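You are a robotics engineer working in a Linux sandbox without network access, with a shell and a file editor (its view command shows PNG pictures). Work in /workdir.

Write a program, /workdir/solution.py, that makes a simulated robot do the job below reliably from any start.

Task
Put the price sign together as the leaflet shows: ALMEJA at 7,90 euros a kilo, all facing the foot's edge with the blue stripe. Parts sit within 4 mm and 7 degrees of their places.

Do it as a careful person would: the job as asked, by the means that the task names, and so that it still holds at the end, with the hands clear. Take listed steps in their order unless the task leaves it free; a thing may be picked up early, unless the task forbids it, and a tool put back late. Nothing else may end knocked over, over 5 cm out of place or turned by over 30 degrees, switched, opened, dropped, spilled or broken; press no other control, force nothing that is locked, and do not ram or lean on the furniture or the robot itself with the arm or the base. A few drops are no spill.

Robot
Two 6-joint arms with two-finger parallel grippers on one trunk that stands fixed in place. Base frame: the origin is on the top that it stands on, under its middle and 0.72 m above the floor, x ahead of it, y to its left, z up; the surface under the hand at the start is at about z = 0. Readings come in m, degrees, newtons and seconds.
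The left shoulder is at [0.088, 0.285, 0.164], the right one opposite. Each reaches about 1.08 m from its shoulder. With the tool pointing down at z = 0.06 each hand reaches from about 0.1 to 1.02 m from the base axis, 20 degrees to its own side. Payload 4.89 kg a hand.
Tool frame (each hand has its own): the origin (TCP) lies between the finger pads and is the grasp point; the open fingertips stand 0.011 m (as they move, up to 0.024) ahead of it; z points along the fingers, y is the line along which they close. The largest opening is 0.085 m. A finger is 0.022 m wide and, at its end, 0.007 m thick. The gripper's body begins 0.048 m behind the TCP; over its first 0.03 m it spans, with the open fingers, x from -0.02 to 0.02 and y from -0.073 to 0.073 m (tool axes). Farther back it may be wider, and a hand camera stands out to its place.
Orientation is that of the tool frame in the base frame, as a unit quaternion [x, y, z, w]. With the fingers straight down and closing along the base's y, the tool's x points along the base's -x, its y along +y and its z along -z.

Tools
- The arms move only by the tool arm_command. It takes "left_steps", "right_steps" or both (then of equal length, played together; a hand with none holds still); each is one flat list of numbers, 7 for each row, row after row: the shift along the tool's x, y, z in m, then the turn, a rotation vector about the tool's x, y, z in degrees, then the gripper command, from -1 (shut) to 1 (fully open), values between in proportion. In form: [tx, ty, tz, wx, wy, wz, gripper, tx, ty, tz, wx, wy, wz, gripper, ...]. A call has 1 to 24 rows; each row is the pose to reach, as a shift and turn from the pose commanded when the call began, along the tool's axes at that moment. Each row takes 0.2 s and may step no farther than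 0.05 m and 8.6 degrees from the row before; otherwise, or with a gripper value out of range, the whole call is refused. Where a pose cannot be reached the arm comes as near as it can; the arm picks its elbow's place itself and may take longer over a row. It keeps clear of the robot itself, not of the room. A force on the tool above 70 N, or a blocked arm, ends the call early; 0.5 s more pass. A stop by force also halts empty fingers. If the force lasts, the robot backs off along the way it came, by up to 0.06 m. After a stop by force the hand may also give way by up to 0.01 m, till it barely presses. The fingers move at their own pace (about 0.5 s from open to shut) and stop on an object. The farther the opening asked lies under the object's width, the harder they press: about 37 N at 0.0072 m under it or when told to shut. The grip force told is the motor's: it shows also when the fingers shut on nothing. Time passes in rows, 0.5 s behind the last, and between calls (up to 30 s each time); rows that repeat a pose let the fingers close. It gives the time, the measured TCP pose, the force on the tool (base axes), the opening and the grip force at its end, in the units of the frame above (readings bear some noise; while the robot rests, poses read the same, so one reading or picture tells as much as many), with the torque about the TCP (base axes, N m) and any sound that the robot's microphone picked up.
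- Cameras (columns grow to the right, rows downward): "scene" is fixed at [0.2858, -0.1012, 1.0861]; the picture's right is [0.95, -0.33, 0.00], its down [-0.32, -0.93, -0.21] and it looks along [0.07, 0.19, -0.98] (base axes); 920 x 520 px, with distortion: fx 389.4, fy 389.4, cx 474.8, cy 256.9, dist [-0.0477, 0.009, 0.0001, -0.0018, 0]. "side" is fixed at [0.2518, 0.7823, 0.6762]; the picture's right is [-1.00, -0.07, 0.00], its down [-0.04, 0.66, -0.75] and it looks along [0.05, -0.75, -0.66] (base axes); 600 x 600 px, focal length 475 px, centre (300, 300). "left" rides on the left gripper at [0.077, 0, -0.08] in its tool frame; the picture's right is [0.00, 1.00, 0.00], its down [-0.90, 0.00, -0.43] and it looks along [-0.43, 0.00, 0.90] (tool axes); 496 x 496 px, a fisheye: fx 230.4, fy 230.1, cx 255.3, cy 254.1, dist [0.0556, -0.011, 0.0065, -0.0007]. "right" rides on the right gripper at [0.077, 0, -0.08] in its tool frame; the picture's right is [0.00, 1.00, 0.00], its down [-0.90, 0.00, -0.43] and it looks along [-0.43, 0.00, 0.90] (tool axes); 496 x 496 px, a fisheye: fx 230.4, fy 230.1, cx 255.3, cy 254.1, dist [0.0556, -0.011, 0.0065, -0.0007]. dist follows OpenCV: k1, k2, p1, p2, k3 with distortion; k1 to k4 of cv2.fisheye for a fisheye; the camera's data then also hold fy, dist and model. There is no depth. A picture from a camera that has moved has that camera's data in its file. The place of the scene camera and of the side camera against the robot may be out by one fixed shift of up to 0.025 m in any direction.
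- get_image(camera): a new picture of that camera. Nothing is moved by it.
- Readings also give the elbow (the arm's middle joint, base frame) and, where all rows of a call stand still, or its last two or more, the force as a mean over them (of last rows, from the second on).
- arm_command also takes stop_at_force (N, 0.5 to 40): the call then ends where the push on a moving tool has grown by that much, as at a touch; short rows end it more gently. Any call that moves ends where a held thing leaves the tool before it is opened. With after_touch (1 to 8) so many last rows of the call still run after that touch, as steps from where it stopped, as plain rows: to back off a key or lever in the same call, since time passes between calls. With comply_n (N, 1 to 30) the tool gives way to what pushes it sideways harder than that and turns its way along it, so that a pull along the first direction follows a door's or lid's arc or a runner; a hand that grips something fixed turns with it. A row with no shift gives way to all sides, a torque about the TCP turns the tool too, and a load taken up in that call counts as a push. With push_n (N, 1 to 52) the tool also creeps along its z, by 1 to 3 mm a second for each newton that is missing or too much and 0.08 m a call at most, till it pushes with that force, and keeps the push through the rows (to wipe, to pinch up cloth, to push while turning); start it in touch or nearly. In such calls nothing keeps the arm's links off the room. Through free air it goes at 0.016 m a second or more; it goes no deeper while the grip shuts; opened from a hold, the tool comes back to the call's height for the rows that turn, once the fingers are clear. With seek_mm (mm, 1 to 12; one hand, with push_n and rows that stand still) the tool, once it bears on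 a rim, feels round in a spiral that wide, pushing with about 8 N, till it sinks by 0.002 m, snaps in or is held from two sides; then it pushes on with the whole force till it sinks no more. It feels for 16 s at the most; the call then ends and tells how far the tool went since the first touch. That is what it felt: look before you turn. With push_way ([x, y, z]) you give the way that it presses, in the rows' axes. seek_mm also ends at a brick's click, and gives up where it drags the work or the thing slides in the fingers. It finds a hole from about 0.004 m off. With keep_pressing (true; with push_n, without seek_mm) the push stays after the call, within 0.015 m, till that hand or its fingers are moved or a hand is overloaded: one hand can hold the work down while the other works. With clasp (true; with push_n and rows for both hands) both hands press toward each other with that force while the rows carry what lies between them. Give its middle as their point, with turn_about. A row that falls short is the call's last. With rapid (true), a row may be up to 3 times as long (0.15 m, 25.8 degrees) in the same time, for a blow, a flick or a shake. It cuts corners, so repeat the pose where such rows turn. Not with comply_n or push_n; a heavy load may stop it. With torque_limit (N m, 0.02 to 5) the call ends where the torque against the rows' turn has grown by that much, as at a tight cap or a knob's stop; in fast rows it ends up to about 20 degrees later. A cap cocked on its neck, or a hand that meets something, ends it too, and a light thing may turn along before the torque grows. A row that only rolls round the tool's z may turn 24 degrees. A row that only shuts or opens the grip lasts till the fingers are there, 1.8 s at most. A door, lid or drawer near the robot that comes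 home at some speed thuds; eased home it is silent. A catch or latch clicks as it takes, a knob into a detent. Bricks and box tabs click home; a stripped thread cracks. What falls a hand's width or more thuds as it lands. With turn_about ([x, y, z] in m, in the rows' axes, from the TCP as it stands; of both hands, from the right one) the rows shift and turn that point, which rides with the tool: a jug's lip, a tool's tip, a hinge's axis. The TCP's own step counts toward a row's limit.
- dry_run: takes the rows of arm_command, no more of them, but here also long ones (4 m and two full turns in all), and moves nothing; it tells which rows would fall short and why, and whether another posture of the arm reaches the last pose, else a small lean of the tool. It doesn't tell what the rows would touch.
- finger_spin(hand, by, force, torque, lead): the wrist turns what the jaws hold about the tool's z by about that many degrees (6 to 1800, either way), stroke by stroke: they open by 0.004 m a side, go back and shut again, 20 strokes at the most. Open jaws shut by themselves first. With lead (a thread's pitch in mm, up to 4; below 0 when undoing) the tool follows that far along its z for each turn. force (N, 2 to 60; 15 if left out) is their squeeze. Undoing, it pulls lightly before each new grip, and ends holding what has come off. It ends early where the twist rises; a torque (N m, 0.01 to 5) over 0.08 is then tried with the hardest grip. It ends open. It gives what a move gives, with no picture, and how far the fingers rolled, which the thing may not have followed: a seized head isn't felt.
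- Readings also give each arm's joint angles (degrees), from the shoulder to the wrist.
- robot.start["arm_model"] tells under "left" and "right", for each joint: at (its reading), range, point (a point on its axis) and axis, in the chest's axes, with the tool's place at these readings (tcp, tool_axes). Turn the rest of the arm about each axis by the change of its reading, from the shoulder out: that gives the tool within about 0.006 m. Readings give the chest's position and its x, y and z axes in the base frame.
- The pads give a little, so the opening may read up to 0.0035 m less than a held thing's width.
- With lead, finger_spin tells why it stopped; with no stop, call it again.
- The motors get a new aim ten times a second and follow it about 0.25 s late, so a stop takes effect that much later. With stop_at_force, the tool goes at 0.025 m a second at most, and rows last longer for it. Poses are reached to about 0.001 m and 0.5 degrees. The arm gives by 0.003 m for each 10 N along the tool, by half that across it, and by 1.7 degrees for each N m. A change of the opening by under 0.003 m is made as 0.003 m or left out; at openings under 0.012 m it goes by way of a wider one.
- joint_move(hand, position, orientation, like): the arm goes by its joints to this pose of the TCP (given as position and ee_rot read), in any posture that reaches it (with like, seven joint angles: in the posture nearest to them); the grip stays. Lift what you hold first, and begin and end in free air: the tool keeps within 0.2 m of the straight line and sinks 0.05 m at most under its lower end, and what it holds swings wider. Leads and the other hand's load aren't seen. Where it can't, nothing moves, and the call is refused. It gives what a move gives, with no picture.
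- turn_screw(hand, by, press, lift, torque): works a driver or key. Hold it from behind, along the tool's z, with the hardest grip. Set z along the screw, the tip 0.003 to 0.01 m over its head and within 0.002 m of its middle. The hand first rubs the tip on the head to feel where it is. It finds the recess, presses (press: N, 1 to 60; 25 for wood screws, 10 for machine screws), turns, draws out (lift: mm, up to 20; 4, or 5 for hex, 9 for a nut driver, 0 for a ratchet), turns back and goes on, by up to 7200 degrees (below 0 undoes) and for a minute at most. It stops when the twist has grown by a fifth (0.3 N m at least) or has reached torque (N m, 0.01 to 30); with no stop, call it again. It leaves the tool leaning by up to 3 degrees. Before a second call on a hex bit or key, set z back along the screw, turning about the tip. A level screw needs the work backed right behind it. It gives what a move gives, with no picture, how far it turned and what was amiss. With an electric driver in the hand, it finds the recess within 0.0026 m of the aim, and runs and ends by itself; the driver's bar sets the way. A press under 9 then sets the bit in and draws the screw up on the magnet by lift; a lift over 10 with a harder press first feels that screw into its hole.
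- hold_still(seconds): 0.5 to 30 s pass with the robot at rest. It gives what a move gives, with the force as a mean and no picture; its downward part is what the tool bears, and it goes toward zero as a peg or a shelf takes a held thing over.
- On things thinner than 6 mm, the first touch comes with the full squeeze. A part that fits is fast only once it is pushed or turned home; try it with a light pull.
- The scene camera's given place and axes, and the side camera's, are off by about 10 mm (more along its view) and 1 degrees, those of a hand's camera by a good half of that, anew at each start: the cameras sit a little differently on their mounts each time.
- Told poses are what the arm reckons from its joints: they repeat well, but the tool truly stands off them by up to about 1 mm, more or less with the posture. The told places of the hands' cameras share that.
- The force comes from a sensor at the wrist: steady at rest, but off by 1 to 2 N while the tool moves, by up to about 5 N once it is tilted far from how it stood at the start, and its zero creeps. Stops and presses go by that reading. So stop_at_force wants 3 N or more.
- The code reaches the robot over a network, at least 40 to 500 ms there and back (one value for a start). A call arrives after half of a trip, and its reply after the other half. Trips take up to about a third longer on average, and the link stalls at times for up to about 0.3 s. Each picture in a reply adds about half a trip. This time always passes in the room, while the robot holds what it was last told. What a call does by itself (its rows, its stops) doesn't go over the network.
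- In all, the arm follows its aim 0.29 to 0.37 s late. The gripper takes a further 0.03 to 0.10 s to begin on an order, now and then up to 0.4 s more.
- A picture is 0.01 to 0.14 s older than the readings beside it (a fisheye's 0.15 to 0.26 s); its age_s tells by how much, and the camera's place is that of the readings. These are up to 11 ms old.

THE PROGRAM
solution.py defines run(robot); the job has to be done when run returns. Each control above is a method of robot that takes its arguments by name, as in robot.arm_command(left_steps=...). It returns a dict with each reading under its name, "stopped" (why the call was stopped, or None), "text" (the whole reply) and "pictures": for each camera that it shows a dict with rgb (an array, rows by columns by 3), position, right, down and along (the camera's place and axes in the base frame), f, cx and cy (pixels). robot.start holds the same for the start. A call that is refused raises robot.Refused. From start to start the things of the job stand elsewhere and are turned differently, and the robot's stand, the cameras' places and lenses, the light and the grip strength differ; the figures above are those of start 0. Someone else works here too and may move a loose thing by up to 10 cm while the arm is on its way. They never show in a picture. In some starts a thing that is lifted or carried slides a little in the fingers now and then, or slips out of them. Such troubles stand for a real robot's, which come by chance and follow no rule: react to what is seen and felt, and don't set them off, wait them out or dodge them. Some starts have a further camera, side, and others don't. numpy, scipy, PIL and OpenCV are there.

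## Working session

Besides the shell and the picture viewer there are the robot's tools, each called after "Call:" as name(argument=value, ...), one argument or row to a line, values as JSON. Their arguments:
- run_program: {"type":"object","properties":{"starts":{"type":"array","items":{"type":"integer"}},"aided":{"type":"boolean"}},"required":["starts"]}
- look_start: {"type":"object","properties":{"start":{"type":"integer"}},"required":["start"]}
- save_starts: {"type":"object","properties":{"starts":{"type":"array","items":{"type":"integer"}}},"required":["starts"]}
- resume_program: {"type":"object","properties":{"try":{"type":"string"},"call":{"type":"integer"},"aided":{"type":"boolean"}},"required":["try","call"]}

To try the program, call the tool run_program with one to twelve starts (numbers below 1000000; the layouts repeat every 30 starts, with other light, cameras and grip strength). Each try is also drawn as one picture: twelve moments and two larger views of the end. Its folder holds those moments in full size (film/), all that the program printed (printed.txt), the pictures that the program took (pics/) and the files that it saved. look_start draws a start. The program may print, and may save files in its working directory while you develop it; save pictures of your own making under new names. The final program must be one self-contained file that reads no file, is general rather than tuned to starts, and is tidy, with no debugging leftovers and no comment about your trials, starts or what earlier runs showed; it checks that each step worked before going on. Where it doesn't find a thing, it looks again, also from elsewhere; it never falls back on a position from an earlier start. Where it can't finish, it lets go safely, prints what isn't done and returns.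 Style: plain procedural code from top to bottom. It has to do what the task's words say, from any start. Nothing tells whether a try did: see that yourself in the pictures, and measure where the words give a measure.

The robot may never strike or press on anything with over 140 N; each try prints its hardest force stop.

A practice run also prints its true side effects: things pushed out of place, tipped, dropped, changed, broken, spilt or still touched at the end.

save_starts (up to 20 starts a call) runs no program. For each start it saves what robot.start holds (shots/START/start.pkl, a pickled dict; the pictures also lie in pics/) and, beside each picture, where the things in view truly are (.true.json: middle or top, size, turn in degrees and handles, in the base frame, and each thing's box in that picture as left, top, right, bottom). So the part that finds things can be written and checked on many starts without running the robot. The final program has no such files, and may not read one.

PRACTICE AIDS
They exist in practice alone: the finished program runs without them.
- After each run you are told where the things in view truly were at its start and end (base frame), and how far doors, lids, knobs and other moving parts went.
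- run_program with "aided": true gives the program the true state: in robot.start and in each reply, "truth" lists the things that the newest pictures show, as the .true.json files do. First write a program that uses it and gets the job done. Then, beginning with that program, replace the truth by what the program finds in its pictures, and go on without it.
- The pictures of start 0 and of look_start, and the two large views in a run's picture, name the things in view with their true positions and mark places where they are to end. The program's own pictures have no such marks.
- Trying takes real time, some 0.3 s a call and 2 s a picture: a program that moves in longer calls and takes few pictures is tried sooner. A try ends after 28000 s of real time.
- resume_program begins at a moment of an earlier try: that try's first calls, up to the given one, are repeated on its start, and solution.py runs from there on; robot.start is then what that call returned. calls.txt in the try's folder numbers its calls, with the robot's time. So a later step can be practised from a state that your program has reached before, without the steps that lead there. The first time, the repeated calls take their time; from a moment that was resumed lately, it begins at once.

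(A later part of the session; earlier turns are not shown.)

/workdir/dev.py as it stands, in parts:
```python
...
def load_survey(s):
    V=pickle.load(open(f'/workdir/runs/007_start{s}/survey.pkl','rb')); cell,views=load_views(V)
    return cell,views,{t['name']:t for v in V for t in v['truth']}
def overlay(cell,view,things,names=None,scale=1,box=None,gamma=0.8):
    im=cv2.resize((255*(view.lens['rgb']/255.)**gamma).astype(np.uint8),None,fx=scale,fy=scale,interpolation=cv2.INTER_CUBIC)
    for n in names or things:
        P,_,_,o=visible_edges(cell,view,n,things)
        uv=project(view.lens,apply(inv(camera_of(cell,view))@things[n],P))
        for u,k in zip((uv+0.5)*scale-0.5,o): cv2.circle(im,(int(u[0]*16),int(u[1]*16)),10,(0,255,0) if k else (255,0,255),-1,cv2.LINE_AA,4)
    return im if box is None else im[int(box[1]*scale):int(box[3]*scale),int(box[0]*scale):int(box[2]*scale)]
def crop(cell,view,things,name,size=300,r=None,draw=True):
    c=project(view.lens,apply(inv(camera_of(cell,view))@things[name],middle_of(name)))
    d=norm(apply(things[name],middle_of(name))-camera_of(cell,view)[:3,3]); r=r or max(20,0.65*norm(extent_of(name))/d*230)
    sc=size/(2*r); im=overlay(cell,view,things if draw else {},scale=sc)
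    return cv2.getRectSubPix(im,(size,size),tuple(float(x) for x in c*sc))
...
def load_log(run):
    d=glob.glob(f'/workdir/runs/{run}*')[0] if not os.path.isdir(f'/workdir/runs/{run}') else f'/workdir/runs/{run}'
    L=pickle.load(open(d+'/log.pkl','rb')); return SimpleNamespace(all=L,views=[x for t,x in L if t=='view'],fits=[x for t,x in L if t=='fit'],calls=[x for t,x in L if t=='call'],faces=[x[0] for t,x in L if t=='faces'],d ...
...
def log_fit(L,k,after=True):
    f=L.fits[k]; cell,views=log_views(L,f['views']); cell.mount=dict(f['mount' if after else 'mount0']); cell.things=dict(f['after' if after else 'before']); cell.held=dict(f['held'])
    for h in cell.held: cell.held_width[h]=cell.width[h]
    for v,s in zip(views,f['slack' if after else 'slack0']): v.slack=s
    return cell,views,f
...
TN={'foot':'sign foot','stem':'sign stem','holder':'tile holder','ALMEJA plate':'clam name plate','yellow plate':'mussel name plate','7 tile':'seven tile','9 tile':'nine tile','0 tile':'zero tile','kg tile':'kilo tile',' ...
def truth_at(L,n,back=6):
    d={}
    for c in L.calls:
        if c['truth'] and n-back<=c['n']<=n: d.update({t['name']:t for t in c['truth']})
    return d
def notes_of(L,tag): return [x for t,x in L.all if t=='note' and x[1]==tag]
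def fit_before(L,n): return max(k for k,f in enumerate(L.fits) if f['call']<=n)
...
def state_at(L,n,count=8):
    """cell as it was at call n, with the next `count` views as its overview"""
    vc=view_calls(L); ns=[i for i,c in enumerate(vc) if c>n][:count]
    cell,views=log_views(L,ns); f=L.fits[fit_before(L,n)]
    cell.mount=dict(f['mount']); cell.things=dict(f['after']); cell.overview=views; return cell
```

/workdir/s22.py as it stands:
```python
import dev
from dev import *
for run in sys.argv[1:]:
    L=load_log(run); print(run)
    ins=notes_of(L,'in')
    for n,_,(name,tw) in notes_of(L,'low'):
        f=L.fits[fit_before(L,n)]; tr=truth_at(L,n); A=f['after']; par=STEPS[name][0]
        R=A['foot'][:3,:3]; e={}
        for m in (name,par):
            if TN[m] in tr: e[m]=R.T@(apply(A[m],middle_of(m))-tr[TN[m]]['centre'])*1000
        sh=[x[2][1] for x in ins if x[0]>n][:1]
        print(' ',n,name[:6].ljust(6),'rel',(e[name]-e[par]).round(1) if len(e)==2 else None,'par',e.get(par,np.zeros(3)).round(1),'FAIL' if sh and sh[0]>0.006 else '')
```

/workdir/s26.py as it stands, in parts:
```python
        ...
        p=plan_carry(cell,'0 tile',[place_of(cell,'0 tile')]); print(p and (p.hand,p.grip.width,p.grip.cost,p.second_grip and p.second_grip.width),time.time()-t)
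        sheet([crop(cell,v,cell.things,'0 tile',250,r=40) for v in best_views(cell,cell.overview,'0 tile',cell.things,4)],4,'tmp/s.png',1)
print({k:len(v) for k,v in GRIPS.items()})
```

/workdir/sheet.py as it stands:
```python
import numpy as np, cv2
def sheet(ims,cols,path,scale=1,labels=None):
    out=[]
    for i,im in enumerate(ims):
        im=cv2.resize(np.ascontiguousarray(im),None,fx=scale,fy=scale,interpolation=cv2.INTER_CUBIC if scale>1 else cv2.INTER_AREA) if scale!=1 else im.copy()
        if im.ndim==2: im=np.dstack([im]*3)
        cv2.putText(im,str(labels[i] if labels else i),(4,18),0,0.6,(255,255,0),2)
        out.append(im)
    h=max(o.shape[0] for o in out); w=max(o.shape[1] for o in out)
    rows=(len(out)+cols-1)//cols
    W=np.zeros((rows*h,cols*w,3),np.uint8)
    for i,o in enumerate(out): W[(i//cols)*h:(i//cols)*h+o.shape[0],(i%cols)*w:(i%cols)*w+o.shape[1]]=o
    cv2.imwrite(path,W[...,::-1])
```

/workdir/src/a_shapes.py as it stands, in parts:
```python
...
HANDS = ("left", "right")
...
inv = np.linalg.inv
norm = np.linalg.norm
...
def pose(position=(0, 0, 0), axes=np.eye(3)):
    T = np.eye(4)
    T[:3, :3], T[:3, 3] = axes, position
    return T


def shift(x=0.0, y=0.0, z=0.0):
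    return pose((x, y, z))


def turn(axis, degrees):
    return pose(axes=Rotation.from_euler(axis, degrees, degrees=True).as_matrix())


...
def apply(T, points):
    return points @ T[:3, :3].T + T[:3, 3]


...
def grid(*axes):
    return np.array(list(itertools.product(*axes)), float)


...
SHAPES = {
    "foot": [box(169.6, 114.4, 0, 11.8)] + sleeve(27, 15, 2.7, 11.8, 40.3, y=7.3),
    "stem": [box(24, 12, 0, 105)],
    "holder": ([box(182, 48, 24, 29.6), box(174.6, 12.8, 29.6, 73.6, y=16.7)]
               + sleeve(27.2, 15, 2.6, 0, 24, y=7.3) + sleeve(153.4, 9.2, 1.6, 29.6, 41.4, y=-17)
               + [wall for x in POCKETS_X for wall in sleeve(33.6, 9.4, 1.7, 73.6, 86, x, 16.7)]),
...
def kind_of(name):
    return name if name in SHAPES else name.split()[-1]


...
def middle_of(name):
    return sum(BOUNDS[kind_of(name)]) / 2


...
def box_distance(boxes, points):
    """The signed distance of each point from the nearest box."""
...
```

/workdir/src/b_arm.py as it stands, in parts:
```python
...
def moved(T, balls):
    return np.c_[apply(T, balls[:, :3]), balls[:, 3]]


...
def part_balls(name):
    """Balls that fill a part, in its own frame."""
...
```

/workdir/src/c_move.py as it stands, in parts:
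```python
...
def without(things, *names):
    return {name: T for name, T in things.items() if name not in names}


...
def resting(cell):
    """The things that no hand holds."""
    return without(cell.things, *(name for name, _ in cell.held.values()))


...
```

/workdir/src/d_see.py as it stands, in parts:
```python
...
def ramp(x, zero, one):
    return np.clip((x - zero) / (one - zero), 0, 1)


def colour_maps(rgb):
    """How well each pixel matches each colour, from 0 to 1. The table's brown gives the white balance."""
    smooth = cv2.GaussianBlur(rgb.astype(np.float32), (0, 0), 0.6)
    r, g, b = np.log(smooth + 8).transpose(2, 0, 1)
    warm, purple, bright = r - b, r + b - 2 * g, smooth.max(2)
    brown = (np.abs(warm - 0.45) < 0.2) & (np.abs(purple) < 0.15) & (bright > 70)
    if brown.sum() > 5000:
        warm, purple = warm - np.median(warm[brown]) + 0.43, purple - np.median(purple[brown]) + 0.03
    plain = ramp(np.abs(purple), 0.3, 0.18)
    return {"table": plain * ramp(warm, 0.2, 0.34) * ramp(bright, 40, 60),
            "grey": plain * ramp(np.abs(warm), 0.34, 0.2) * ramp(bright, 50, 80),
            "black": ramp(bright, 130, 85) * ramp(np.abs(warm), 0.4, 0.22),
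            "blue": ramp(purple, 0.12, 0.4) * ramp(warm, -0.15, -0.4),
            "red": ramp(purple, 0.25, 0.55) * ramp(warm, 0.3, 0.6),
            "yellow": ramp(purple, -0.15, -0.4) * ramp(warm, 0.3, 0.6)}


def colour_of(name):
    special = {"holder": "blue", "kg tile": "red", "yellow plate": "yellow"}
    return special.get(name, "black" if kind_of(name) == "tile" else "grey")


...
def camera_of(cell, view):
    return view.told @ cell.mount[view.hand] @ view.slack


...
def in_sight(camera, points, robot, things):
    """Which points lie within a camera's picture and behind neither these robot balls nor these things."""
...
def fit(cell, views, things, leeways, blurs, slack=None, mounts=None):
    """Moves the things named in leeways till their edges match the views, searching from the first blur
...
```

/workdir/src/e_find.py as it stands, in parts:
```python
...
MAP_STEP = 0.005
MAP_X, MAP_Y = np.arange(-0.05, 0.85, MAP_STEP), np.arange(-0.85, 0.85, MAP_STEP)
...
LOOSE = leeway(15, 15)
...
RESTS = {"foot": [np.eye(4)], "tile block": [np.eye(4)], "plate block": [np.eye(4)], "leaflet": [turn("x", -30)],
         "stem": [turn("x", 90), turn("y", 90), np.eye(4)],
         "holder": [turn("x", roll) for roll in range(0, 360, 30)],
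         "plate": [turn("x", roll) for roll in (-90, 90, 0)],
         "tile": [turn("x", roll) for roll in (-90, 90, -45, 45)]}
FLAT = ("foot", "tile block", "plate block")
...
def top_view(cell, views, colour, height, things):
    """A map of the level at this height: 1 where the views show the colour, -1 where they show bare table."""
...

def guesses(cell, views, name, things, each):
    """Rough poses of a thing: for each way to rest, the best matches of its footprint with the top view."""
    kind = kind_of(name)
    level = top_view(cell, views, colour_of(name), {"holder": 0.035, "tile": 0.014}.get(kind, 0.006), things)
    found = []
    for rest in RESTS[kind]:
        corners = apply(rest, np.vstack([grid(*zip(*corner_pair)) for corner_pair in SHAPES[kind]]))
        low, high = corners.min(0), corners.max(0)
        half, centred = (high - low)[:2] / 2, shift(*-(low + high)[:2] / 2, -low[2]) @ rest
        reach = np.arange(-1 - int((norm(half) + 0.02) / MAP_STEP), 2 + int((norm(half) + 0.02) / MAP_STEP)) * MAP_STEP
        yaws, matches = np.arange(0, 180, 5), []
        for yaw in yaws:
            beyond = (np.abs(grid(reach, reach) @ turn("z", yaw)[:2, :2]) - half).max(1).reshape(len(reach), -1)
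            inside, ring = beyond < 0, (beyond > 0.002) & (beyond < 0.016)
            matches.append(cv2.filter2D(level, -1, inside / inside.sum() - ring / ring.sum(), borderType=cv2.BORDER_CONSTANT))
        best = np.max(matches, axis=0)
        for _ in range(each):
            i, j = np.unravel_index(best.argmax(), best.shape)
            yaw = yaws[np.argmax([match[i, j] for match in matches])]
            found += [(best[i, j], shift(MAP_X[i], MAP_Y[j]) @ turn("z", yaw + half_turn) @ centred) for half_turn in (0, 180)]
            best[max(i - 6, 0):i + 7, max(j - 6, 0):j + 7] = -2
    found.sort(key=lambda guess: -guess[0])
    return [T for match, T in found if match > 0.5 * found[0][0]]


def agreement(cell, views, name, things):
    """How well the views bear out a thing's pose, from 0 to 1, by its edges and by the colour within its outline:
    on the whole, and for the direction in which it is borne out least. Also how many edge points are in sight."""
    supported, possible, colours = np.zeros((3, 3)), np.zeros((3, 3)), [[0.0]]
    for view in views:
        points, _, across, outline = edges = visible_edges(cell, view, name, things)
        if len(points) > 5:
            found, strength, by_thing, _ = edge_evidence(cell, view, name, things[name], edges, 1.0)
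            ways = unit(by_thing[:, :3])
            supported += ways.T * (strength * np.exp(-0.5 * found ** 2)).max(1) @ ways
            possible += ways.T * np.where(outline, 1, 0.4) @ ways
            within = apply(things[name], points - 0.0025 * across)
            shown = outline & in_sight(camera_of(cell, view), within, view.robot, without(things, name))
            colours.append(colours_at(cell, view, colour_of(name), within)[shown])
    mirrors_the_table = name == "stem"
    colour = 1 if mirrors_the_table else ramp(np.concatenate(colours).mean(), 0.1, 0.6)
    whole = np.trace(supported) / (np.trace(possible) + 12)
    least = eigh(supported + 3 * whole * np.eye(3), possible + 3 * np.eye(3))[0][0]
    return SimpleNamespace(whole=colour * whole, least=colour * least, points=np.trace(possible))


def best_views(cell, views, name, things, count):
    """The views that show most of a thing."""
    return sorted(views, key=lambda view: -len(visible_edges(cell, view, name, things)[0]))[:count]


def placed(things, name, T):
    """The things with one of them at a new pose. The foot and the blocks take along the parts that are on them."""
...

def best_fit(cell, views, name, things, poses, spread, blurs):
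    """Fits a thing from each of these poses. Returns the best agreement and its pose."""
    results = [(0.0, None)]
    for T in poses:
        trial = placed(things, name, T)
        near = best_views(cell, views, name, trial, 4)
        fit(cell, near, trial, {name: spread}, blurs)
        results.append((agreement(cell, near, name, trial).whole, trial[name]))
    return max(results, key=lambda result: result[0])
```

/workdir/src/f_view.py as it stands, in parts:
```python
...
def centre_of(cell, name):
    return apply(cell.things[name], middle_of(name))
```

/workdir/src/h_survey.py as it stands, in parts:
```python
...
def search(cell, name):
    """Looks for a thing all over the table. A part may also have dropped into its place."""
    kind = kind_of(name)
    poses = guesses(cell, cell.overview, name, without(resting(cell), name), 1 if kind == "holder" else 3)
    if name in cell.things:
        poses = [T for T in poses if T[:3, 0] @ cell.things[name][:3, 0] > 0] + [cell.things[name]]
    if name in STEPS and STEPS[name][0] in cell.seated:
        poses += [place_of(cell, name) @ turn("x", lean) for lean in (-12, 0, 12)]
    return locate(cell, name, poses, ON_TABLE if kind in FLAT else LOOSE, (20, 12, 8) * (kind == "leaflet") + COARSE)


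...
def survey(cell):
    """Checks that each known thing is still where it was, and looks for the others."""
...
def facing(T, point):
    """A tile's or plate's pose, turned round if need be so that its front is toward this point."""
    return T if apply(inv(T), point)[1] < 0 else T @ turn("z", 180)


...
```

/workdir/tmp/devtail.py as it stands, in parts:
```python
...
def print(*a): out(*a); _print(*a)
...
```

```bash
cd /workdir && export OMP_NUM_THREADS=1 && grep -v "^Trying" runs/013_start7/notes.txt | sed 's/ ~.*//' | cut -c1-150 | grep "plan\|closed\|low\| in \|final\|done" | head -64; python s22.py 013_start7
```

```text
#35 plan stem left w24 at[ 0 -2 52] lean16 -> w24 at[ 0 -2 52] lean75
#44 closed stem 0.0004358 0 0.024 foot:0.50 leaflet:0.63 holder:0.54 ALMEJA plate:0.31 stem:0.63 stem:0.67/0.39
#66 plan stem right w24 at[ 0  3 73] lean10 => w12 at[ 0  0 42] lean0
#73 closed stem 0.0007468 0.0243 0.024 foot:0.54 leaflet:0.68 holder:0.71 ALMEJA plate:0.39 stem:0.00 stem:0.64 stem:0.66/0.61
#84 closed stem 0.0008129 0.0122 0.012 stem:0.52/0.46
#100 low stem [0.2, -0.0, 33.8, -0.1, 0.1, -0.9] stem:0.42/0.39 foot:0.44/0.39
#102 in stem 0 [-0.2, 0.0, 1.5, -0.1, 0.1, 0.1]
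#106 done stem [-0.9, 0.2, 0.6, 0.3, 0.9, 0.6] foot:0.51/0.40 stem:0.32/0.32
#106 plan holder right w18 at[30 -7 33] lean30 => w13 at[ 0 17 60] lean0
#114 closed holder 0.0005496 0.0166 0.0176 holder:0.65/0.65
#128 closed holder 0.0002878 0.0128 0.013 holder:0.57/0.55
#144 low holder [0.2, 0.5, 31.0, -0.2, -0.1, 0.0] holder:0.64/0.64 foot:0.56/0.41
#146 in holder 0 [0.2, 0.1, 1.6, -0.1, -0.0, 0.0]
#150 done holder [0.2, 0.5, 1.2, -0.2, -0.2, -0.4] foot:0.51/0.39 holder:0.60/0.59
#154 print yellow plate 55.88 ALMEJA plate:0.53/0.40
#154 plan ALMEJA plate right w6 at[ 0  0 25] lean4 -> w6 at[ 0  0 25] lean0
#160 closed ALMEJA plate 0.0005917 0.0061 0.006 ALMEJA plate:0.43/0.39
#175 low ALMEJA plate [-0.5, -0.3, 18.3, 0.3, -0.3, -0.5] ALMEJA plate:0.78/0.72 holder:0.68/0.68
#179 in ALMEJA plate 1 [0.3, -0.5, 10.3, 0.1, -0.3, 0.1]
#180 plan ALMEJA plate right w6 at[ 1  0 26] lean2 -> w6 at[ 1  0 26] lean1
#193 low ALMEJA plate [-0.2, -0.1, 18.4, 0.4, -0.4, -0.1] ALMEJA plate:0.77/0.72 holder:0.68/0.68
#197 in ALMEJA plate 1 [-0.1, -0.6, 10.2, 0.0, 0.0, 0.1]
#198 plan ALMEJA plate right w6 at[ 2  0 26] lean1 -> w6 at[ 2  0 26] lean1
#211 low ALMEJA plate [-1.5, -0.3, 18.7, 0.1, -0.1, -0.1] ALMEJA plate:0.77/0.72 holder:0.69/0.68
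#215 in ALMEJA plate 1 [-0.3, -0.1, 10.4, 0.0, 0.0, 0.0]
#238 plan ALMEJA plate right w6 at[ 2  0 26] lean0 -> w6 at[ 2  0 26] lean2
#251 low ALMEJA plate [-1.2, 0.6, 18.2, 0.4, 0.4, 0.2] ALMEJA plate:0.78/0.73 holder:0.68/0.68
#255 in ALMEJA plate 1 [0.0, -0.4, 9.9, -0.1, 0.1, 0.2]
#256 plan ALMEJA plate right w6 at[ 1  0 26] lean1 -> w6 at[ 1  0 26] lean1
#269 low ALMEJA plate [0.6, -0.1, 18.7, 0.2, -0.1, 0.5] ALMEJA plate:0.77/0.72 holder:0.68/0.64
#271 in ALMEJA plate 0 [0.1, -1.0, -0.4, -0.3, 0.1, 0.1]
#275 done ALMEJA plate [0.2, -1.0, 0.5, -0.9, 0.2, -0.2] holder:0.64/0.63 ALMEJA plate:0.73/0.57
#286 plan 7 tile left w6 at[ 0  0 18] lean0 -> w6 at[ 0  0 18] lean1
#292 closed 7 tile 0.0006682 0.0061 0.006 7 tile:0.51/0.51
#305 low 7 tile [1.2, -0.4, 18.7, -0.4, -1.2, 0.6] 7 tile:0.48/0.43 holder:0.60/0.55
#307 in 7 tile 0 [0.2, 0.1, 0.7, -0.1, -0.1, 0.1]
#311 done 7 tile [-0.4, 0.4, -0.1, 0.8, 0.3, -0.2] holder:0.56/0.51 7 tile:0.50/0.46
#314 plan 9 tile left w6 at[ 0  0 18] lean1 -> w6 at[ 0  0 18] lean1
#320 closed 9 tile 0.0008182 0.0061 0.006 9 tile:0.49/0.43
#334 low 9 tile [0.2, -0.9, 18.5, -0.7, -0.8, 0.7] 9 tile:0.44/0.42 holder:0.59/0.57
#336 in 9 tile 0 [-0.2, 1.1, 1.2, 0.2, 0.1, 0.1]
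#340 done 9 tile [-2.2, -0.9, 0.4, -0.0, 0.6, 3.2] holder:0.58/0.54 9 tile:0.41/0.33
#340 plan 0 tile left w6 at[ 0  0 44] lean15 -> w6 at[ 0  0 44] lean15
#347 closed 0 tile 0.0006111 0.0061 0.006 0 tile:0.44/0.44
#361 low 0 tile [-0.6, -1.0, 16.7, -0.5, 1.9, -1.9] 0 tile:0.53/0.47 holder:0.64/0.58
#363 in 0 tile 0 [0.2, 0.7, -0.2, 0.2, -0.1, 0.0]
#367 done 0 tile [0.4, 0.5, -2.6, 0.5, 0.4, 0.3] holder:0.65/0.59 0 tile:0.50/0.47
#367 plan kg tile left w6 at[ 0  0 18] lean1 -> w6 at[ 0  0 18] lean0
#373 closed kg tile 0.0009299 0.0061 0.006 kg tile:0.68/0.68
#388 low kg tile [0.1, 3.1, 18.7, 2.8, -0.2, 0.1] kg tile:0.61/0.55 holder:0.63/0.61
#392 in kg tile 1 [0.2, 0.2, 11.1, 0.3, 0.1, -0.3]
#393 plan kg tile left w6 at[ 2 -3 18] lean3 -> w6 at[ 2 -3 18] lean2
#404 low kg tile [-0.2, 1.5, 17.5, 0.4, 0.5, 0.3] kg tile:0.62/0.56 holder:0.64/0.59
#406 in kg tile 0 [0.6, 0.8, -0.7, 0.3, 0.1, -0.2]
#410 done kg tile [0.1, 0.7, -0.1, -0.1, 0.5, 0.1] holder:0.66/0.62 kg tile:0.60/0.55
#415 final ALMEJA plate [-0.1, -0.6, 2.1, 1.0, -0.1, -0.1] holder:0.65/0.65 ALMEJA plate:0.81/0.72
#415 final 7 tile [0.1, 1.6, -0.4, -0.9, 0.1, 0.6] 7 tile:0.56/0.52
#415 final 9 tile [-0.2, -0.9, 0.7, -0.1, 0.2, -1.3] 9 tile:0.47/0.47
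#415 final 0 tile [-0.5, 3.6, -1.3, -0.9, 0.3, 1.8] 0 tile:0.48/0.35
#438 final ALMEJA plate [-0.0, -0.4, 1.2, 0.9, -0.0, -0.1] foot:0.44 foot:0.48 leaflet:0.71 ALMEJA plate:0.61 holder:0.66/0.67 ALMEJA plate:0.83/0.74
#438 final 7 tile [0.4, 1.8, -1.5, -1.2, -0.0, -0.0] 7 tile:0.58/0.53
#438 final 9 tile [-0.6, 0.9, -1.0, -1.2, -0.2, -1.4] 9 tile:0.41/0.39
#438 final 0 tile [0.8, 1.2, -1.3, -1.2, 0.5, 1.0] 0 tile:0.52/0.41
#438 final kg tile [0.6, 2.3, -0.9, 0.7, -0.0, -0.5] kg tile:0.74/0.75
013_start7
  100 stem   rel [ 0.1 -0.9  1.2] par [0.  1.9 0.5] 
  144 holder rel [-0.1 -0.5 -0.2] par [0.7 2.  0.6] 
  175 ALMEJA rel [-0.3 -0.9  0.3] par [-0.3  0.8  0.9] FAIL
  193 ALMEJA rel [-0.3 -1.7 -0.6] par [-0.2  1.7  1.1] FAIL
  211 ALMEJA rel [-0.5 -2.2 -0.4] par [-0.2  1.8  1.1] FAIL
  251 ALMEJA rel [-0.9 -1.   0.2] par [0.5 1.7 1.2] FAIL
  269 ALMEJA rel [-1.2 -1.2 -0.4] par [0.7 1.6 0.9] 
  305 7 tile rel [-0.1 -0.2  1.2] par [ 0.3  1.  -0.2] 
  334 9 tile rel [ 0.3 -0.2  0.8] par [ 0.2  0.9 -0.1] 
  361 0 tile rel [0.2 0.3 0.1] par [0.2 1.6 0.2] 
  388 kg til rel [0.1 0.7 1.4] par [ 0.   0.9 -0.7] FAIL
  404 kg til rel [0.3 0.3 0.1] par [ 0.4  0.8 -0.6] 
```

```bash
cd /workdir && export OMP_NUM_THREADS=1 && cat > s28.py <<'E'
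import dev,re
from dev import *
def rd(t,k):
    m=re.search(k+r': (\[.*?\]|[-\d.]+)',t); return eval(m.group(1)) if m else None
def moves(L):
    last={}
    for c in L.calls:
        for t in c['truth'] or []:
            p=np.array(t['centre']); n=t['name']
            if n in last and norm(p-last[n][1])>0.004 and p[2]<0.06 and last[n][1][2]<0.06: print('  ',n,last[n][0],last[n][1],last[n][2],'->',c['n'],p,t['yaw'],t['tilt'])
            last[n]=(c['n'],p,t['yaw'])
if __name__=='__main__':
  for run,a,b,h in (('013_start7',41,46,'left'),('012_start1',74,78,'right')):
    L=load_log(run); moves(L)
    for c in L.calls:
        if a<=c['n']<=b and c['k']!='get_image': print(c['n'],rd(c['text'],h+'_position'),rd(c['text'],h+'_gripper_width'),rd(c['text'],h+'_wrist_force'),[l[:150] for l in c['text'].split('\n') if 'stopp' in l or 'heard' in l])
  for run in ('013_start0','013_start3','013_start6'): print(run); moves(load_log(run))
E
python s28.py
```

```text
   sign stem 41 [ 0.423 -0.01   0.006] -105.0 -> 50 [0.461 0.052 0.006] -105.0 90
42 [0.4033, -0.0085, 0.0727] 0.0358 [0.4, -0.1, -0.7] []
43 [0.4154, -0.0087, 0.0287] 0.0358 [0.5, 0.0, -0.6] []
44 [0.4153, -0.0087, 0.0286] 0.0 [0.2, 0.0, -0.5] []
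45 [0.4153, -0.0087, 0.0286] 0.0358 [0.5, 0.1, -0.8] []
46 [0.4037, -0.0082, 0.0727] 0.0358 [0.6, 0.2, -1.0] []
   tile holder 40 [ 0.227 -0.22   0.043] 112.0 -> 54 [0.46  0.169 0.043] 112.0 0
   sign stem 74 [ 0.182 -0.15   0.006] -87.0 -> 82 [ 0.182 -0.161  0.006] -92.0 90
75 [0.2009, -0.1238, 0.0734] 0.0356 [-1.7, 2.0, 1.0] []
76 [0.2038, -0.1413, 0.0317] 0.0356 [-1.5, 3.1, 0.4] []
77 [0.2039, -0.1398, 0.0343] 0.0 [-2.1, 4.8, 7.6] []
78 [0.204, -0.1396, 0.0345] 0.036 [-2.0, 2.5, 0.4] []
013_start0
   nine tile 129 [0.383 0.258 0.044] -63.0 -> 138 [0.386 0.261 0.044] -62.0 0
   four tile 129 [0.231 0.182 0.044] -63.0 -> 138 [0.235 0.183 0.044] -62.0 0
013_start3
   sign foot 20 [0.251 0.035 0.02 ] -151.0 -> 25 [0.323 0.036 0.02 ] -152.0 0
   nine tile 224 [0.446 0.2   0.044] -97.0 -> 233 [0.49  0.157 0.003] -178.0 90
013_start6
   tile holder 74 [ 0.145 -0.233  0.043] -75.0 -> 85 [ 0.202 -0.209  0.029] -90.0 81
   clam name plate 147 [ 0.441 -0.286  0.033] -99.0 -> 156 [ 0.416 -0.282  0.018] -100.0 102
```

```bash
cd /workdir && export OMP_NUM_THREADS=1 && grep -n "^#1[234]" runs/013_start0/notes.txt | cut -c1-260; python - <<'E'
from s28 import *
L=load_log('013_start0')
for c in L.calls:
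    if 127<=c['n']<=138:
        t=c['text']
        print(c['n'],c['k'][:3],c['kw'],*([rd(t,h+k) for h in HANDS for k in ('_position','_gripper_width','_wrist_force')] if c['k']!='get_image' else [(x['name'],x['centre']) for x in c['truth'] if x['name'] in('tile block','seven tile')]))
E
```

```text
26:#122 done ALMEJA plate [-0.5, -2.2, -0.3, -2.1, 0.0, -0.1] holder:0.66/0.64 ALMEJA plate:0.69/0.56
27:#126 print unread 0 tile 149.1 unread 0 tile:0.75/0.75
28:#126 figure 0 0.9085 9 0.7558
29:#126 print kg tile 111
30:#126 print unread 2 tile 150.5
31:#126 figure 2 0.8641 7 0.7039
32:#126 print unread 3 tile 142.6
33:#126 figure 4 0.798 9 0.6076
34:#126 print unread 4 tile 147
35:#126 figure 7 0.9044 2 0.8342
36:#126 print unread 5 tile 134.4
37:#126 figure 9 0.8962 0 0.7655
38:#126 plan 7 tile left w6 at[ 0  0 18] lean14 -> w6 at[ 0  0 18] lean15
39:#132 closed 7 tile 0.0006306 0.0059 0.006 7 tile:0.43/0.38 ~tile block:0.74/0.78 ~foot:0.52/0.49
40:#139 held 7 tile [0.2, 0.5, -1.0, 0.2, 4.8, -0.2]
41:#139 high 7 tile [-2.9, -2.0, 72.5, 0.5, 4.0, -0.0] 7 tile:0.48/0.32 holder:0.60/0.60 ~tile block:0.65/0.53 ~foot:0.63/0.64 ~plate block:0.76/0.66 ~holder:0.60/0.59
42:#145 held 7 tile [-0.0, -0.8, 0.4, 0.0, -0.7, 0.3]
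43:#145 low 7 tile [0.5, -0.3, 17.8, -0.1, -0.6, -0.0] 7 tile:0.61/0.56 holder:0.61/0.58
44:#147 in 7 tile 0 [-0.2, -0.4, -1.0, -0.0, -0.1, -0.0]
127 arm {} [0.1384, 0.1656, 0.1322] 0.0175 [-0.1, -0.1, -1.3] [0.4977, -0.4369, 0.34] 0.0178 [0.7, 0.0, 0.4]
128 arm {} [0.3157, 0.2042, 0.0979] 0.0175 [1.2, 0.5, -0.6] [0.4977, -0.437, 0.34] 0.0178 [0.5, -0.2, 0.6]
129 get {'camera': 'left'} ('seven tile', [0.307, 0.22, 0.044]) ('tile block', [0.29, 0.253, 0.011])
130 arm {} [0.3143, 0.2073, 0.0981] 0.0175 [1.6, 0.5, -0.3] [0.4977, -0.4369, 0.34] 0.0178 [0.7, -0.1, 0.3]
131 arm {'stop_at_force': 5} [0.3113, 0.2165, 0.0543] 0.0175 [1.2, -0.1, -0.2] [0.4977, -0.4369, 0.34] 0.0178 [0.7, 0.0, 0.2]
132 arm {} [0.3112, 0.2166, 0.0542] 0.0059 [1.6, 0.0, -0.3] [0.4977, -0.4369, 0.34] 0.0178 [0.3, -0.1, 0.3]
133 arm {'stop_at_force': 15} [0.3112, 0.2167, 0.0739] 0.0059 [1.0, 0.4, -1.3] [0.4977, -0.4369, 0.34] 0.0178 [0.5, 0.1, 0.6]
134 arm {} [0.3106, 0.2158, 0.1242] 0.0059 [1.2, -0.1, -0.8] [0.4977, -0.4369, 0.34] 0.0178 [0.7, 0.1, 0.1]
135 arm {} [0.3756, 0.0485, 0.2753] 0.0059 [0.5, 0.2, -1.1] [0.4977, -0.4369, 0.34] 0.0178 [0.7, -0.3, 0.2]
136 arm {} [0.374, 0.0415, 0.2801] 0.0059 [0.2, -0.2, -1.3] [0.4977, -0.4369, 0.34] 0.0178 [0.5, 0.0, 0.3]
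137 arm {} [0.3741, 0.0415, 0.2801] 0.0059 [0.1, -0.1, -1.0] [0.4669, -0.0633, 0.1908] 0.0178 [0.4, -0.6, 1.7]
138 get {'camera': 'right'} ('seven tile', [0.38, 0.042, 0.271]) ('tile block', [0.293, 0.255, 0.011])
```

```bash
cd /workdir && export OMP_NUM_THREADS=1 && python - <<'E'
from s28 import *
L=load_log('013_start0'); k=fit_before(L,129)
ims=[]
for after in (False,True):
    cell,views,f=log_fit(L,k,after); ims.append(crop(cell,views[0],cell.things,'7 tile',400,r=110)); print(centre_of(cell,'7 tile').round(4))
cell,views,f=log_fit(L,k-1,True); print(list(f['leeways']),[centre_of(cell,n).round(4) for n in cell.things if n.startswith('unread 4')]); ims.append(crop(cell,views[0],cell.things,'unread 4 tile',400,r=110))
sheet(ims,3,'tmp/s.png',1)
# error of tile estimates at pick-up over all runs
for run in sorted(glob.glob('runs/01[23]_*')):
    L=load_log(run); o=[]
    for n,_,(name,*r) in notes_of(L,'closed'):
        if kind_of(name) not in('tile','plate'): continue
        f=L.fits[fit_before(L,n)]; tr=truth_at(L,n)
        if TN[name] in tr: o.append('%s>%s'%tuple(str((inv(f[w][name])[:3,:3]@(apply(f[w][name],middle_of(name))-tr[TN[name]]['centre'])*1000).round().astype(int).tolist()).replace(' ','') for w in('before','after')))
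    print(run[5:],*o)
E
```

```text
[0.3084 0.2203 0.0444]
[0.3086 0.2212 0.0445]
['unread 0 tile', 'kg tile', 'unread 2 tile', 'unread 3 tile', 'unread 4 tile', 'unread 5 tile'] [array([0.3084, 0.2203, 0.0444])]Traceback (most recent call last):
  File "<stdin>", line 10, in <module>
  File "/workdir/dev.py", line 35, in load_log
    d=glob.glob(f'/workdir/runs/{run}*')[0] if not os.path.isdir(f'/workdir/runs/{run}') else f'/workdir/runs/{run}'
      ~~~~~~~~~~~~~~~~~~~~~~~~~~~~~~~~~~^^^
IndexError: list index out of range
```

View /workdir/tmp/s.png

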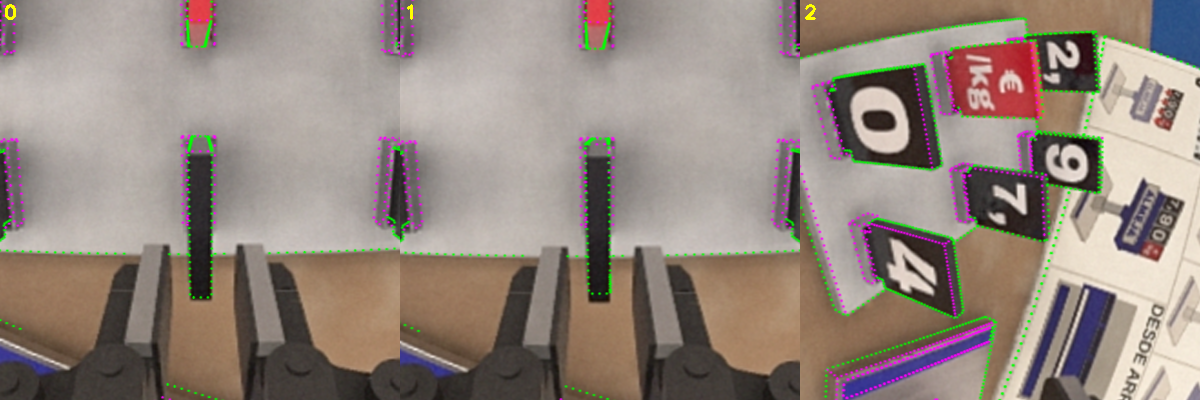

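```bash
cd /workdir && export OMP_NUM_THREADS=1 && cat > s29.py <<'E'
from s28 import *
def tool(c,h): return pose(rd(c['text'],h+'_position'),Rotation.from_quat(rd(c['text'],h+'_ee_rot')).as_matrix())
for run in sys.argv[1:]:
    L=load_log(run); o=[]; C={c['n']:c for c in L.calls}
    for n,_,(name,*r) in notes_of(L,'closed'):
        if kind_of(name) not in('tile','plate'): continue
        f=L.fits[fit_before(L,n)]; h=L.views[f['views'][0]]['hand']; T=tool(C[n-1],h); blk=kind_of(name)+' block'
        a=truth_at(L,n,40); b=truth_at(L,n+14,14); d=(np.array(b[blk]['centre'])-a[blk]['centre'])@T[:3,1]*1000 if blk in a and blk in b else np.nan
        tr=apply(inv(T),np.array(a[TN[name]]['centre']))[1]*1000 if TN[name] in a else np.nan
        o.append('%s est%.1f tru%.1f blk%.0f |'%(name[:2],apply(inv(T)@f['after'][name],middle_of(name))[1]*1000,tr,d))
    print(run[4:],*o)
E
python s29.py 013_start0 013_start2 013_start3 013_start5 013_start7 012_start1; grep -B1 "foot has been" runs/013_start0/notes.txt | cut -c1-300
```

```text
start0 AL est-0.2 tru-1.1 blk0 | 7  est-0.5 tru-2.5 blk4 | 9  est0.9 tru-0.2 blk0 | 0  est-0.1 tru-1.6 blk0 | kg est0.2 tru-0.2 blk0 |
start2 AL est-0.8 tru-0.9 blk0 | 7  est-0.4 tru-1.3 blk1 | 9  est0.0 tru-1.0 blk0 | 0  est-0.2 tru-1.6 blk1 | kg est0.0 tru-0.7 blk0 |
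start3 AL est-0.7 tru0.2 blk0 | 7  est-0.4 tru-2.3 blk1 | 9  est0.0 tru-1.6 blk0 |
start5 AL est0.7 tru0.5 blk-1 | 7  est-0.0 tru-0.3 blk0 | 9  est0.1 tru0.4 blk0 | 0  est-0.2 tru-1.0 blk0 | kg est-0.0 tru-0.5 blk0 |
start7 AL est-0.5 tru1.7 blk-3 | 7  est0.4 tru0.4 blk0 | 9  est-0.7 tru-0.4 blk0 | 0  est-0.2 tru0.4 blk0 | kg est0.3 tru1.4 blk-1 |
start1 AL est-0.1 tru-0.4 blk0 | 7  est0.1 tru0.3 blk0 | 9  est0.1 tru-0.6 blk1 | 0  est-0.3 tru-0.4 blk0 | kg est0.4 tru0.7 blk-1 |
#157 TROUBLE 9 tile:0.45/0.26 ~tile block:0.68/0.63 ~foot:0.00/0.00
Trying again: the foot has been moved.
```

```bash
cd /workdir && export OMP_NUM_THREADS=1 && python - <<'E'
from s28 import *
L=load_log('013_start6'); cell=state_at(L,153)
f=L.fits[fit_before(L,176)]; cell.things=f['after']
ims=[crop(cell,v,cell.things,'plate block',300,draw=False) for v in best_views(cell,cell.overview,'plate block',cell.things,3)]
c,v,f=log_fit(L,fit_before(L,176)); ims.append(crop(c,v[0],c.things,'plate block',300))
cell,views,tr=load_survey(11); T=shift(*tr['plate block']['centre'][:2])@turn('z',tr['plate block']['yaw']); th={'plate block':T}
ims+=[crop(cell,v,th,'plate block',300,draw=False) for v in best_views(cell,views,'plate block',th,4)]
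print([ (k,t['centre'],t['yaw'],t['tilt']) for k,t in tr.items() if 'plate' in k or 'holder' in k])
sheet(ims,4,'tmp/s.png',1)
E
grep "^#1[5-9]" runs/013_start6/notes.txt | cut -c1-200 | head -5
```

```text
[('tile holder', [0.33, -0.359, 0.034], -103.0, 91), ('clam name plate', [0.468, -0.282, 0.019], -88.0, 106), ('mussel name plate', [0.421, -0.27, 0.018], -88.0, 77), ('plate block', [0.389, -0.293, 0.02], -88.0, 0)]
#150 closed ALMEJA plate 0.0002266 0.0061 0.006 ALMEJA plate:0.40/0.35 ~plate block:0.68/0.60
#153 STOP stopped in row 5 (right hand): the held thing left the tool; the comma
#153 TROUBLE
#176 TROUBLE foot:0.68 leaflet:0.75 ALMEJA plate:0.00 ALMEJA plate:0.24 ALMEJA plate:0.64 ALMEJA plate:0.72/0.19
#181 TROUBLE ALMEJA plate:0.74/0.73
```

View /workdir/tmp/s.png

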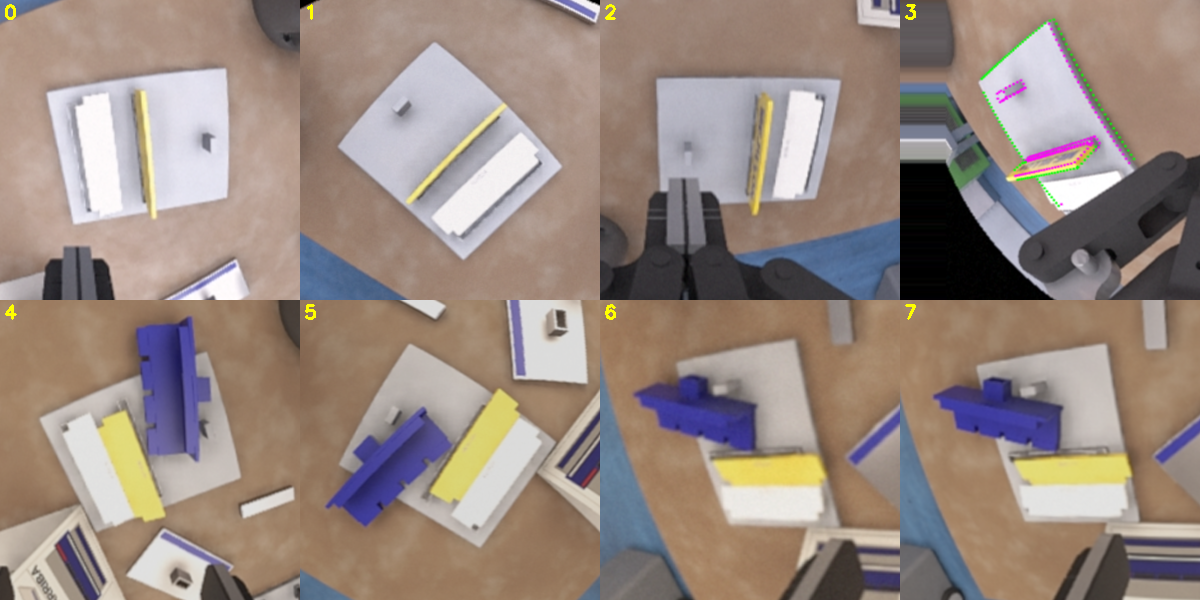

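```bash
cd /workdir && export OMP_NUM_THREADS=1 && python - <<'E'
from s28 import *
L=load_log('013_start6'); ims=[]
for n in (176,181):
    c,v,f=log_fit(L,fit_before(L,n)); ims.append(overlay(c,v[0],c.things,['ALMEJA plate'],0.8)); name='ALMEJA plate'
    T=facing(c.things[name],camera_of(c,v[0])[:3,3]); print(v[0].hand,centre_of(c,name).round(3),T[:3,:3].round(2).tolist(),camera_of(c,v[0])[:3,3].round(3))
    low, high = SHAPES['plate'][0]
    heights, widths = np.arange(high[2] - 0.003, low[2] + 0.002, -0.001), np.arange(low[0] + 0.002, high[0] - 0.001, 0.001)
    points = apply(T, grid(heights, [low[1]], widths)[:, ::-1])
    print(in_sight(camera_of(c,v[0]),points[::7],v[0].robot,{}).mean(),in_sight(camera_of(c,v[0]),points[::7],v[0].robot,without(c.things,name)).mean())
sheet(ims,2,'tmp/s.png',1)
E
```

```text
right [0.301 0.039 0.007] [[0.96, 0.0, -0.27], [0.27, -0.13, 0.95], [-0.03, -0.99, -0.12]] [0.332 0.043 0.206]
1.0 0.018156424581005588
left [0.299 0.038 0.008] [[0.96, -0.07, -0.27], [0.26, -0.15, 0.95], [-0.11, -0.99, -0.12]] [0.341 0.047 0.209]
1.0 0.0
```

View /workdir/tmp/s.png

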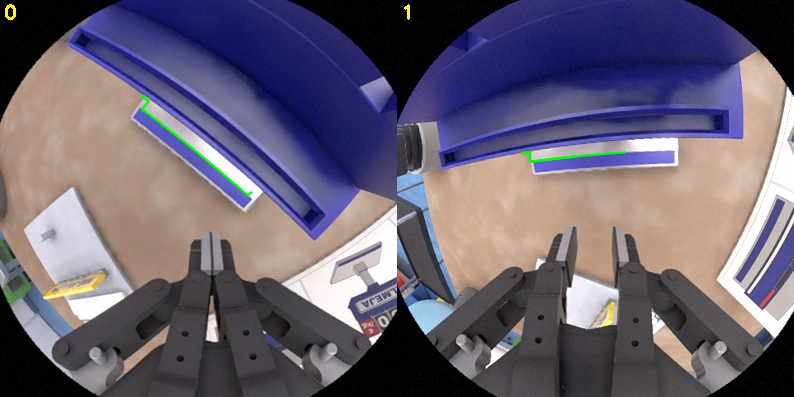

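```bash
cd /workdir && export OMP_NUM_THREADS=1 && cat > ed.py <<'E'
def sub(f,a,b,n=1):
    f='/workdir/src/'+f; s=open(f).read(); assert s.count(a)>=1,(f,a); open(f,'w').write(s.replace(a,b) if n==0 else s.replace(a,b,n))
def between(f,a,b,new):
    f='/workdir/src/'+f; s=open(f).read(); i=s.index(a); j=s.index(b,i+1) if b else len(s); open(f,'w').write(s[:i]+new+s[j:])
E
python - <<'E'
from ed import *
sub('d_see.py','''    return {"table": plain * ramp(warm, 0.2, 0.34) * ramp(bright, 40, 60),
            "grey": plain * ramp(np.abs(warm), 0.34, 0.2) * ramp(bright, 50, 80),
''','''    grey = plain * ramp(np.abs(warm), 0.34, 0.2) * ramp(bright, 50, 80)
    return {"table": plain * ramp(warm, 0.2, 0.34) * ramp(bright, 40, 60),
            "grey": grey,
            "white": grey * (bright / 220) ** 3,
''')
between('e_find.py','def guesses(','def agreement(','''def footprint_match(level, half, yaw):
    """For each place on a map, by how much a rectangle there stands out from what lies on its four sides."""
    count = int((norm(half) + 0.02) / MAP_STEP) + 1
    reach = np.arange(-count, count + 1) * MAP_STEP
    local = (grid(reach, reach) @ turn("z", yaw)[:2, :2]).reshape(len(reach), -1, 2)
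    beyond = np.abs(local) - half
    masks = [beyond.max(2) < 0] + [(beyond[..., 1 - k] < 0.002) & (np.abs(side * local[..., k] - half[k] - 0.009) < 0.007)
                                   for k in (0, 1) for side in (-1, 1)]
    inside, *sides = (cv2.filter2D(level, -1, mask / mask.sum(), borderType=cv2.BORDER_CONSTANT) for mask in masks)
    return inside - (np.mean(sides, axis=0) + np.max(sides, axis=0)) / 2


def guesses(cell, views, name, things, each, floor=0.0):
    """Rough poses of a thing on this floor: for each way to rest, the best matches of its footprint with the top view."""
    kind, colour = kind_of(name), "white" if name == "ALMEJA plate" else colour_of(name)
    level = top_view(cell, views, colour, floor + (0.035 if kind == "holder" else 0.006), things)
    found, yaws = [], np.arange(0, 180, 6)
    for rest in RESTS[kind]:
        corners = apply(rest, np.vstack([grid(*zip(*corner_pair)) for corner_pair in SHAPES[kind]]))
        low, high = corners.min(0), corners.max(0)
        centred = shift(*-(low + high)[:2] / 2, floor - low[2]) @ rest
        matches = np.array([footprint_match(level, (high - low)[:2] / 2, yaw) for yaw in yaws])
        best = matches.max(0)
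        for _ in range(each):
            i, j = np.unravel_index(best.argmax(), best.shape)
            found += [shift(MAP_X[i], MAP_Y[j]) @ turn("z", yaws[matches[:, i, j].argmax()] + half_turn) @ centred
                      for half_turn in (0, 180)]
            best[max(i - 6, 0):i + 7, max(j - 6, 0):j + 7] = -9
    return found


''')
sub('e_find.py','''    mirrors_the_table = name == "stem"
''','''    mirrors_the_table = name in ("foot", "stem")
''')
between('e_find.py','def best_fit(',None,'''def rest_gap(name, things):
    """The gap between a part and the table or the nearest other thing. It is below 0 where they overlap."""
    balls = moved(things[name], part_balls(name))
    return min((balls[:, 2] - balls[:, 3]).min(),
               *((box_distance(SHAPES[kind_of(other)], apply(inv(T), balls[:, :3])) - balls[:, 3]).min()
                 for other, T in without(things, name).items()))


def best_fit(cell, views, name, things, poses, spread, blurs):
    """Fits a thing from each of these poses. Returns the best agreement and its pose.
    A loose part must neither float nor reach into something else."""
    results = [(0.0, None)]
    for T in poses:
        trial = placed(things, name, T)
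        near = best_views(cell, views, name, trial, 4)
        fit(cell, near, trial, {name: spread}, blurs)
        score = agreement(cell, near, name, trial).whole
        if spread is LOOSE and name != "leaflet":
            gap = rest_gap(name, trial)
            score *= ramp(gap, -0.008, -0.004) * ramp(gap, 0.012, 0.005)
        results.append((score, trial[name]))
    return max(results, key=lambda result: result[0])
''')
sub('e_find.py','''         "plate": [turn("x", roll) for roll in (-90, 90, 0)],
         "tile": [turn("x", roll) for roll in (-90, 90, -45, 45)]}''','''         "plate": [turn("x", roll) for roll in (90, -45, 45, 0, 180)],
         "tile": [turn("x", roll) for roll in (90, -45, 45, 135, -135, 0)] + [turn("x", roll) @ turn("y", 90) for roll in (-45, 45, 0)]}''')
sub('h_survey.py','''    poses = guesses(cell, cell.overview, name, without(resting(cell), name), 1 if kind == "holder" else 3)
''','''    floors = (0, 0.014) if kind in ("stem", "plate", "tile") else (0,)
    poses = [T for floor in floors
             for T in guesses(cell, cell.overview, name, without(resting(cell), name), 1 if kind == "holder" else 3, floor)]
''')
E
cat > s30.py <<'E'
import dev
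from dev import *
SC={}
def nt(tag,*a):
    if tag=='locate': SC[a[0]]=a[1]
dev.note=nt; dev.look_over_table=lambda cell:None
def rep(cell,tr,names):
    o=[]
    for n in names:
        if n in cell.things and TN.get(n) in tr:
            T=cell.things[n]; t=tr[TN[n]]; e=norm(centre_of(cell,n)-t['centre'])*1000; dy=(np.degrees(np.arctan2(T[1,0],T[0,0]))-t['yaw']+180)%360-180
            if n not in('foot','holder'): dy=(dy+90)%180-90
            o.append(f"{n[:6]}:{SC[n]:.2f}"+(f"(ERR {e:.0f}mm {dy:.0f}d)" if e>4 or abs(dy)>5 else ''))
        else: o.append(f"{n[:6]}:{'?' if n in cell.things else 'NONE'}{SC.get(n,0):.2f}")
    return ' '.join(o)
if __name__=='__main__':
  for s in map(int,sys.argv[1:]):
    cell,views,tr=load_survey(s); cell.overview=views; t=time.time(); survey(cell)
    print(s,rep(cell,tr,['foot','tile block','plate block','holder','stem','yellow plate','ALMEJA plate']),'leaf %.2f'%SC['leaflet'],'%.0fs'%(time.time()-t),flush=True)
E
(python s30.py 0 1 2 3 4 8 > tmp/a.txt 2>&1 & python s30.py 10 11 13 19 20 25 > tmp/b.txt 2>&1; wait); cat tmp/a.txt tmp/b.txt
```

```text
Traceback (most recent call last):
  File "/workdir/s30.py", line 18, in <module>
    cell,views,tr=load_survey(s); cell.overview=views; t=time.time(); survey(cell)
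                                                                      ~~~~~~^^^^^^
  File "sol", line 1082, in survey
dev.Lost: the leaflet is not to be seen
Traceback (most recent call last):
  File "/workdir/s30.py", line 18, in <module>
    cell,views,tr=load_survey(s); cell.overview=views; t=time.time(); survey(cell)
                                                                      ~~~~~~^^^^^^
  File "sol", line 1082, in survey
dev.Lost: the leaflet is not to be seen
```

```bash
cd /workdir && export OMP_NUM_THREADS=1 && python - <<'E'
from ed import *
sub('e_find.py','floor + (0.035 if kind == "holder" else 0.006)','floor + {"holder": 0.035, "leaflet": 0.13}.get(kind, 0.006)')
E
(python s30.py 0 1 2 3 4 8 > tmp/a.txt 2>&1 & python s30.py 10 11 13 19 20 25 > tmp/b.txt 2>&1; wait); cat tmp/a.txt tmp/b.txt
```

```text
Traceback (most recent call last):
  File "/workdir/s30.py", line 18, in <module>
    cell,views,tr=load_survey(s); cell.overview=views; t=time.time(); survey(cell)
                                                                      ~~~~~~^^^^^^
  File "sol", line 1082, in survey
dev.Lost: the leaflet is not to be seen
Traceback (most recent call last):
  File "/workdir/s30.py", line 18, in <module>
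    cell,views,tr=load_survey(s); cell.overview=views; t=time.time(); survey(cell)
                                                                      ~~~~~~^^^^^^
  File "sol", line 1082, in survey
dev.Lost: the leaflet is not to be seen
```

```bash
cd /workdir && export OMP_NUM_THREADS=1 && python - <<'E'
from s30 import *
ims=[]
for s in (0,10,25):
    cell,views,tr=load_survey(s); cell.overview=views
    try: survey(cell)
    except Lost as e: print(e,SC)
    lv=top_view(cell,views,'grey',0.13,cell.things); ims.append(np.repeat(((lv[::-1,::-1]+1)*127).clip(0,255).astype(np.uint8)[...,None],3,2))
    print(tr['leaflet']['centre'],tr['leaflet']['yaw'],[(apply(T,middle_of('leaflet')).round(2).tolist(),round(np.degrees(np.arctan2(T[1,0],T[0,0])))) for T in guesses(cell,views,'leaflet',cell.things,3)[::2]])
sheet(ims,3,'tmp/s.png',1)
E
```

```text
the leaflet is not to be seen {'foot': np.float64(0.6217869026078929), 'tile block': np.float64(0.638853763458863), 'plate block': np.float64(0.5513876693270068), 'leaflet': np.float64(0.14335091798061417)}
[0.575, 0.195, 0.133] -102.0 [([0.29, 0.18, 0.13], 84), ([0.32, -0.14, 0.13], 108), ([0.31, -0.11, 0.13], 102)]
the leaflet is not to be seen {'foot': np.float64(0.6881682570268706), 'tile block': np.float64(0.5972296406242442), 'plate block': np.float64(0.6822941386620491), 'leaflet': np.float64(0.031216404828877272)}
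[0.605, -0.012, 0.133] -87.0 [([0.28, 0.11, 0.13], 96), ([0.35, -0.27, 0.13], 126), ([0.38, -0.31, 0.13], 132)]
the leaflet is not to be seen {'foot': np.float64(0.6086538710161765), 'tile block': np.float64(0.5886819628452182), 'plate block': np.float64(0.6179915810995908), 'leaflet': np.float64(0.04130602821104709)}
[0.581, -0.16, 0.133] -91.0 [([0.3, 0.04, 0.13], 66), ([0.29, 0.01, 0.13], 66), ([0.27, -0.05, 0.13], 66)]
```

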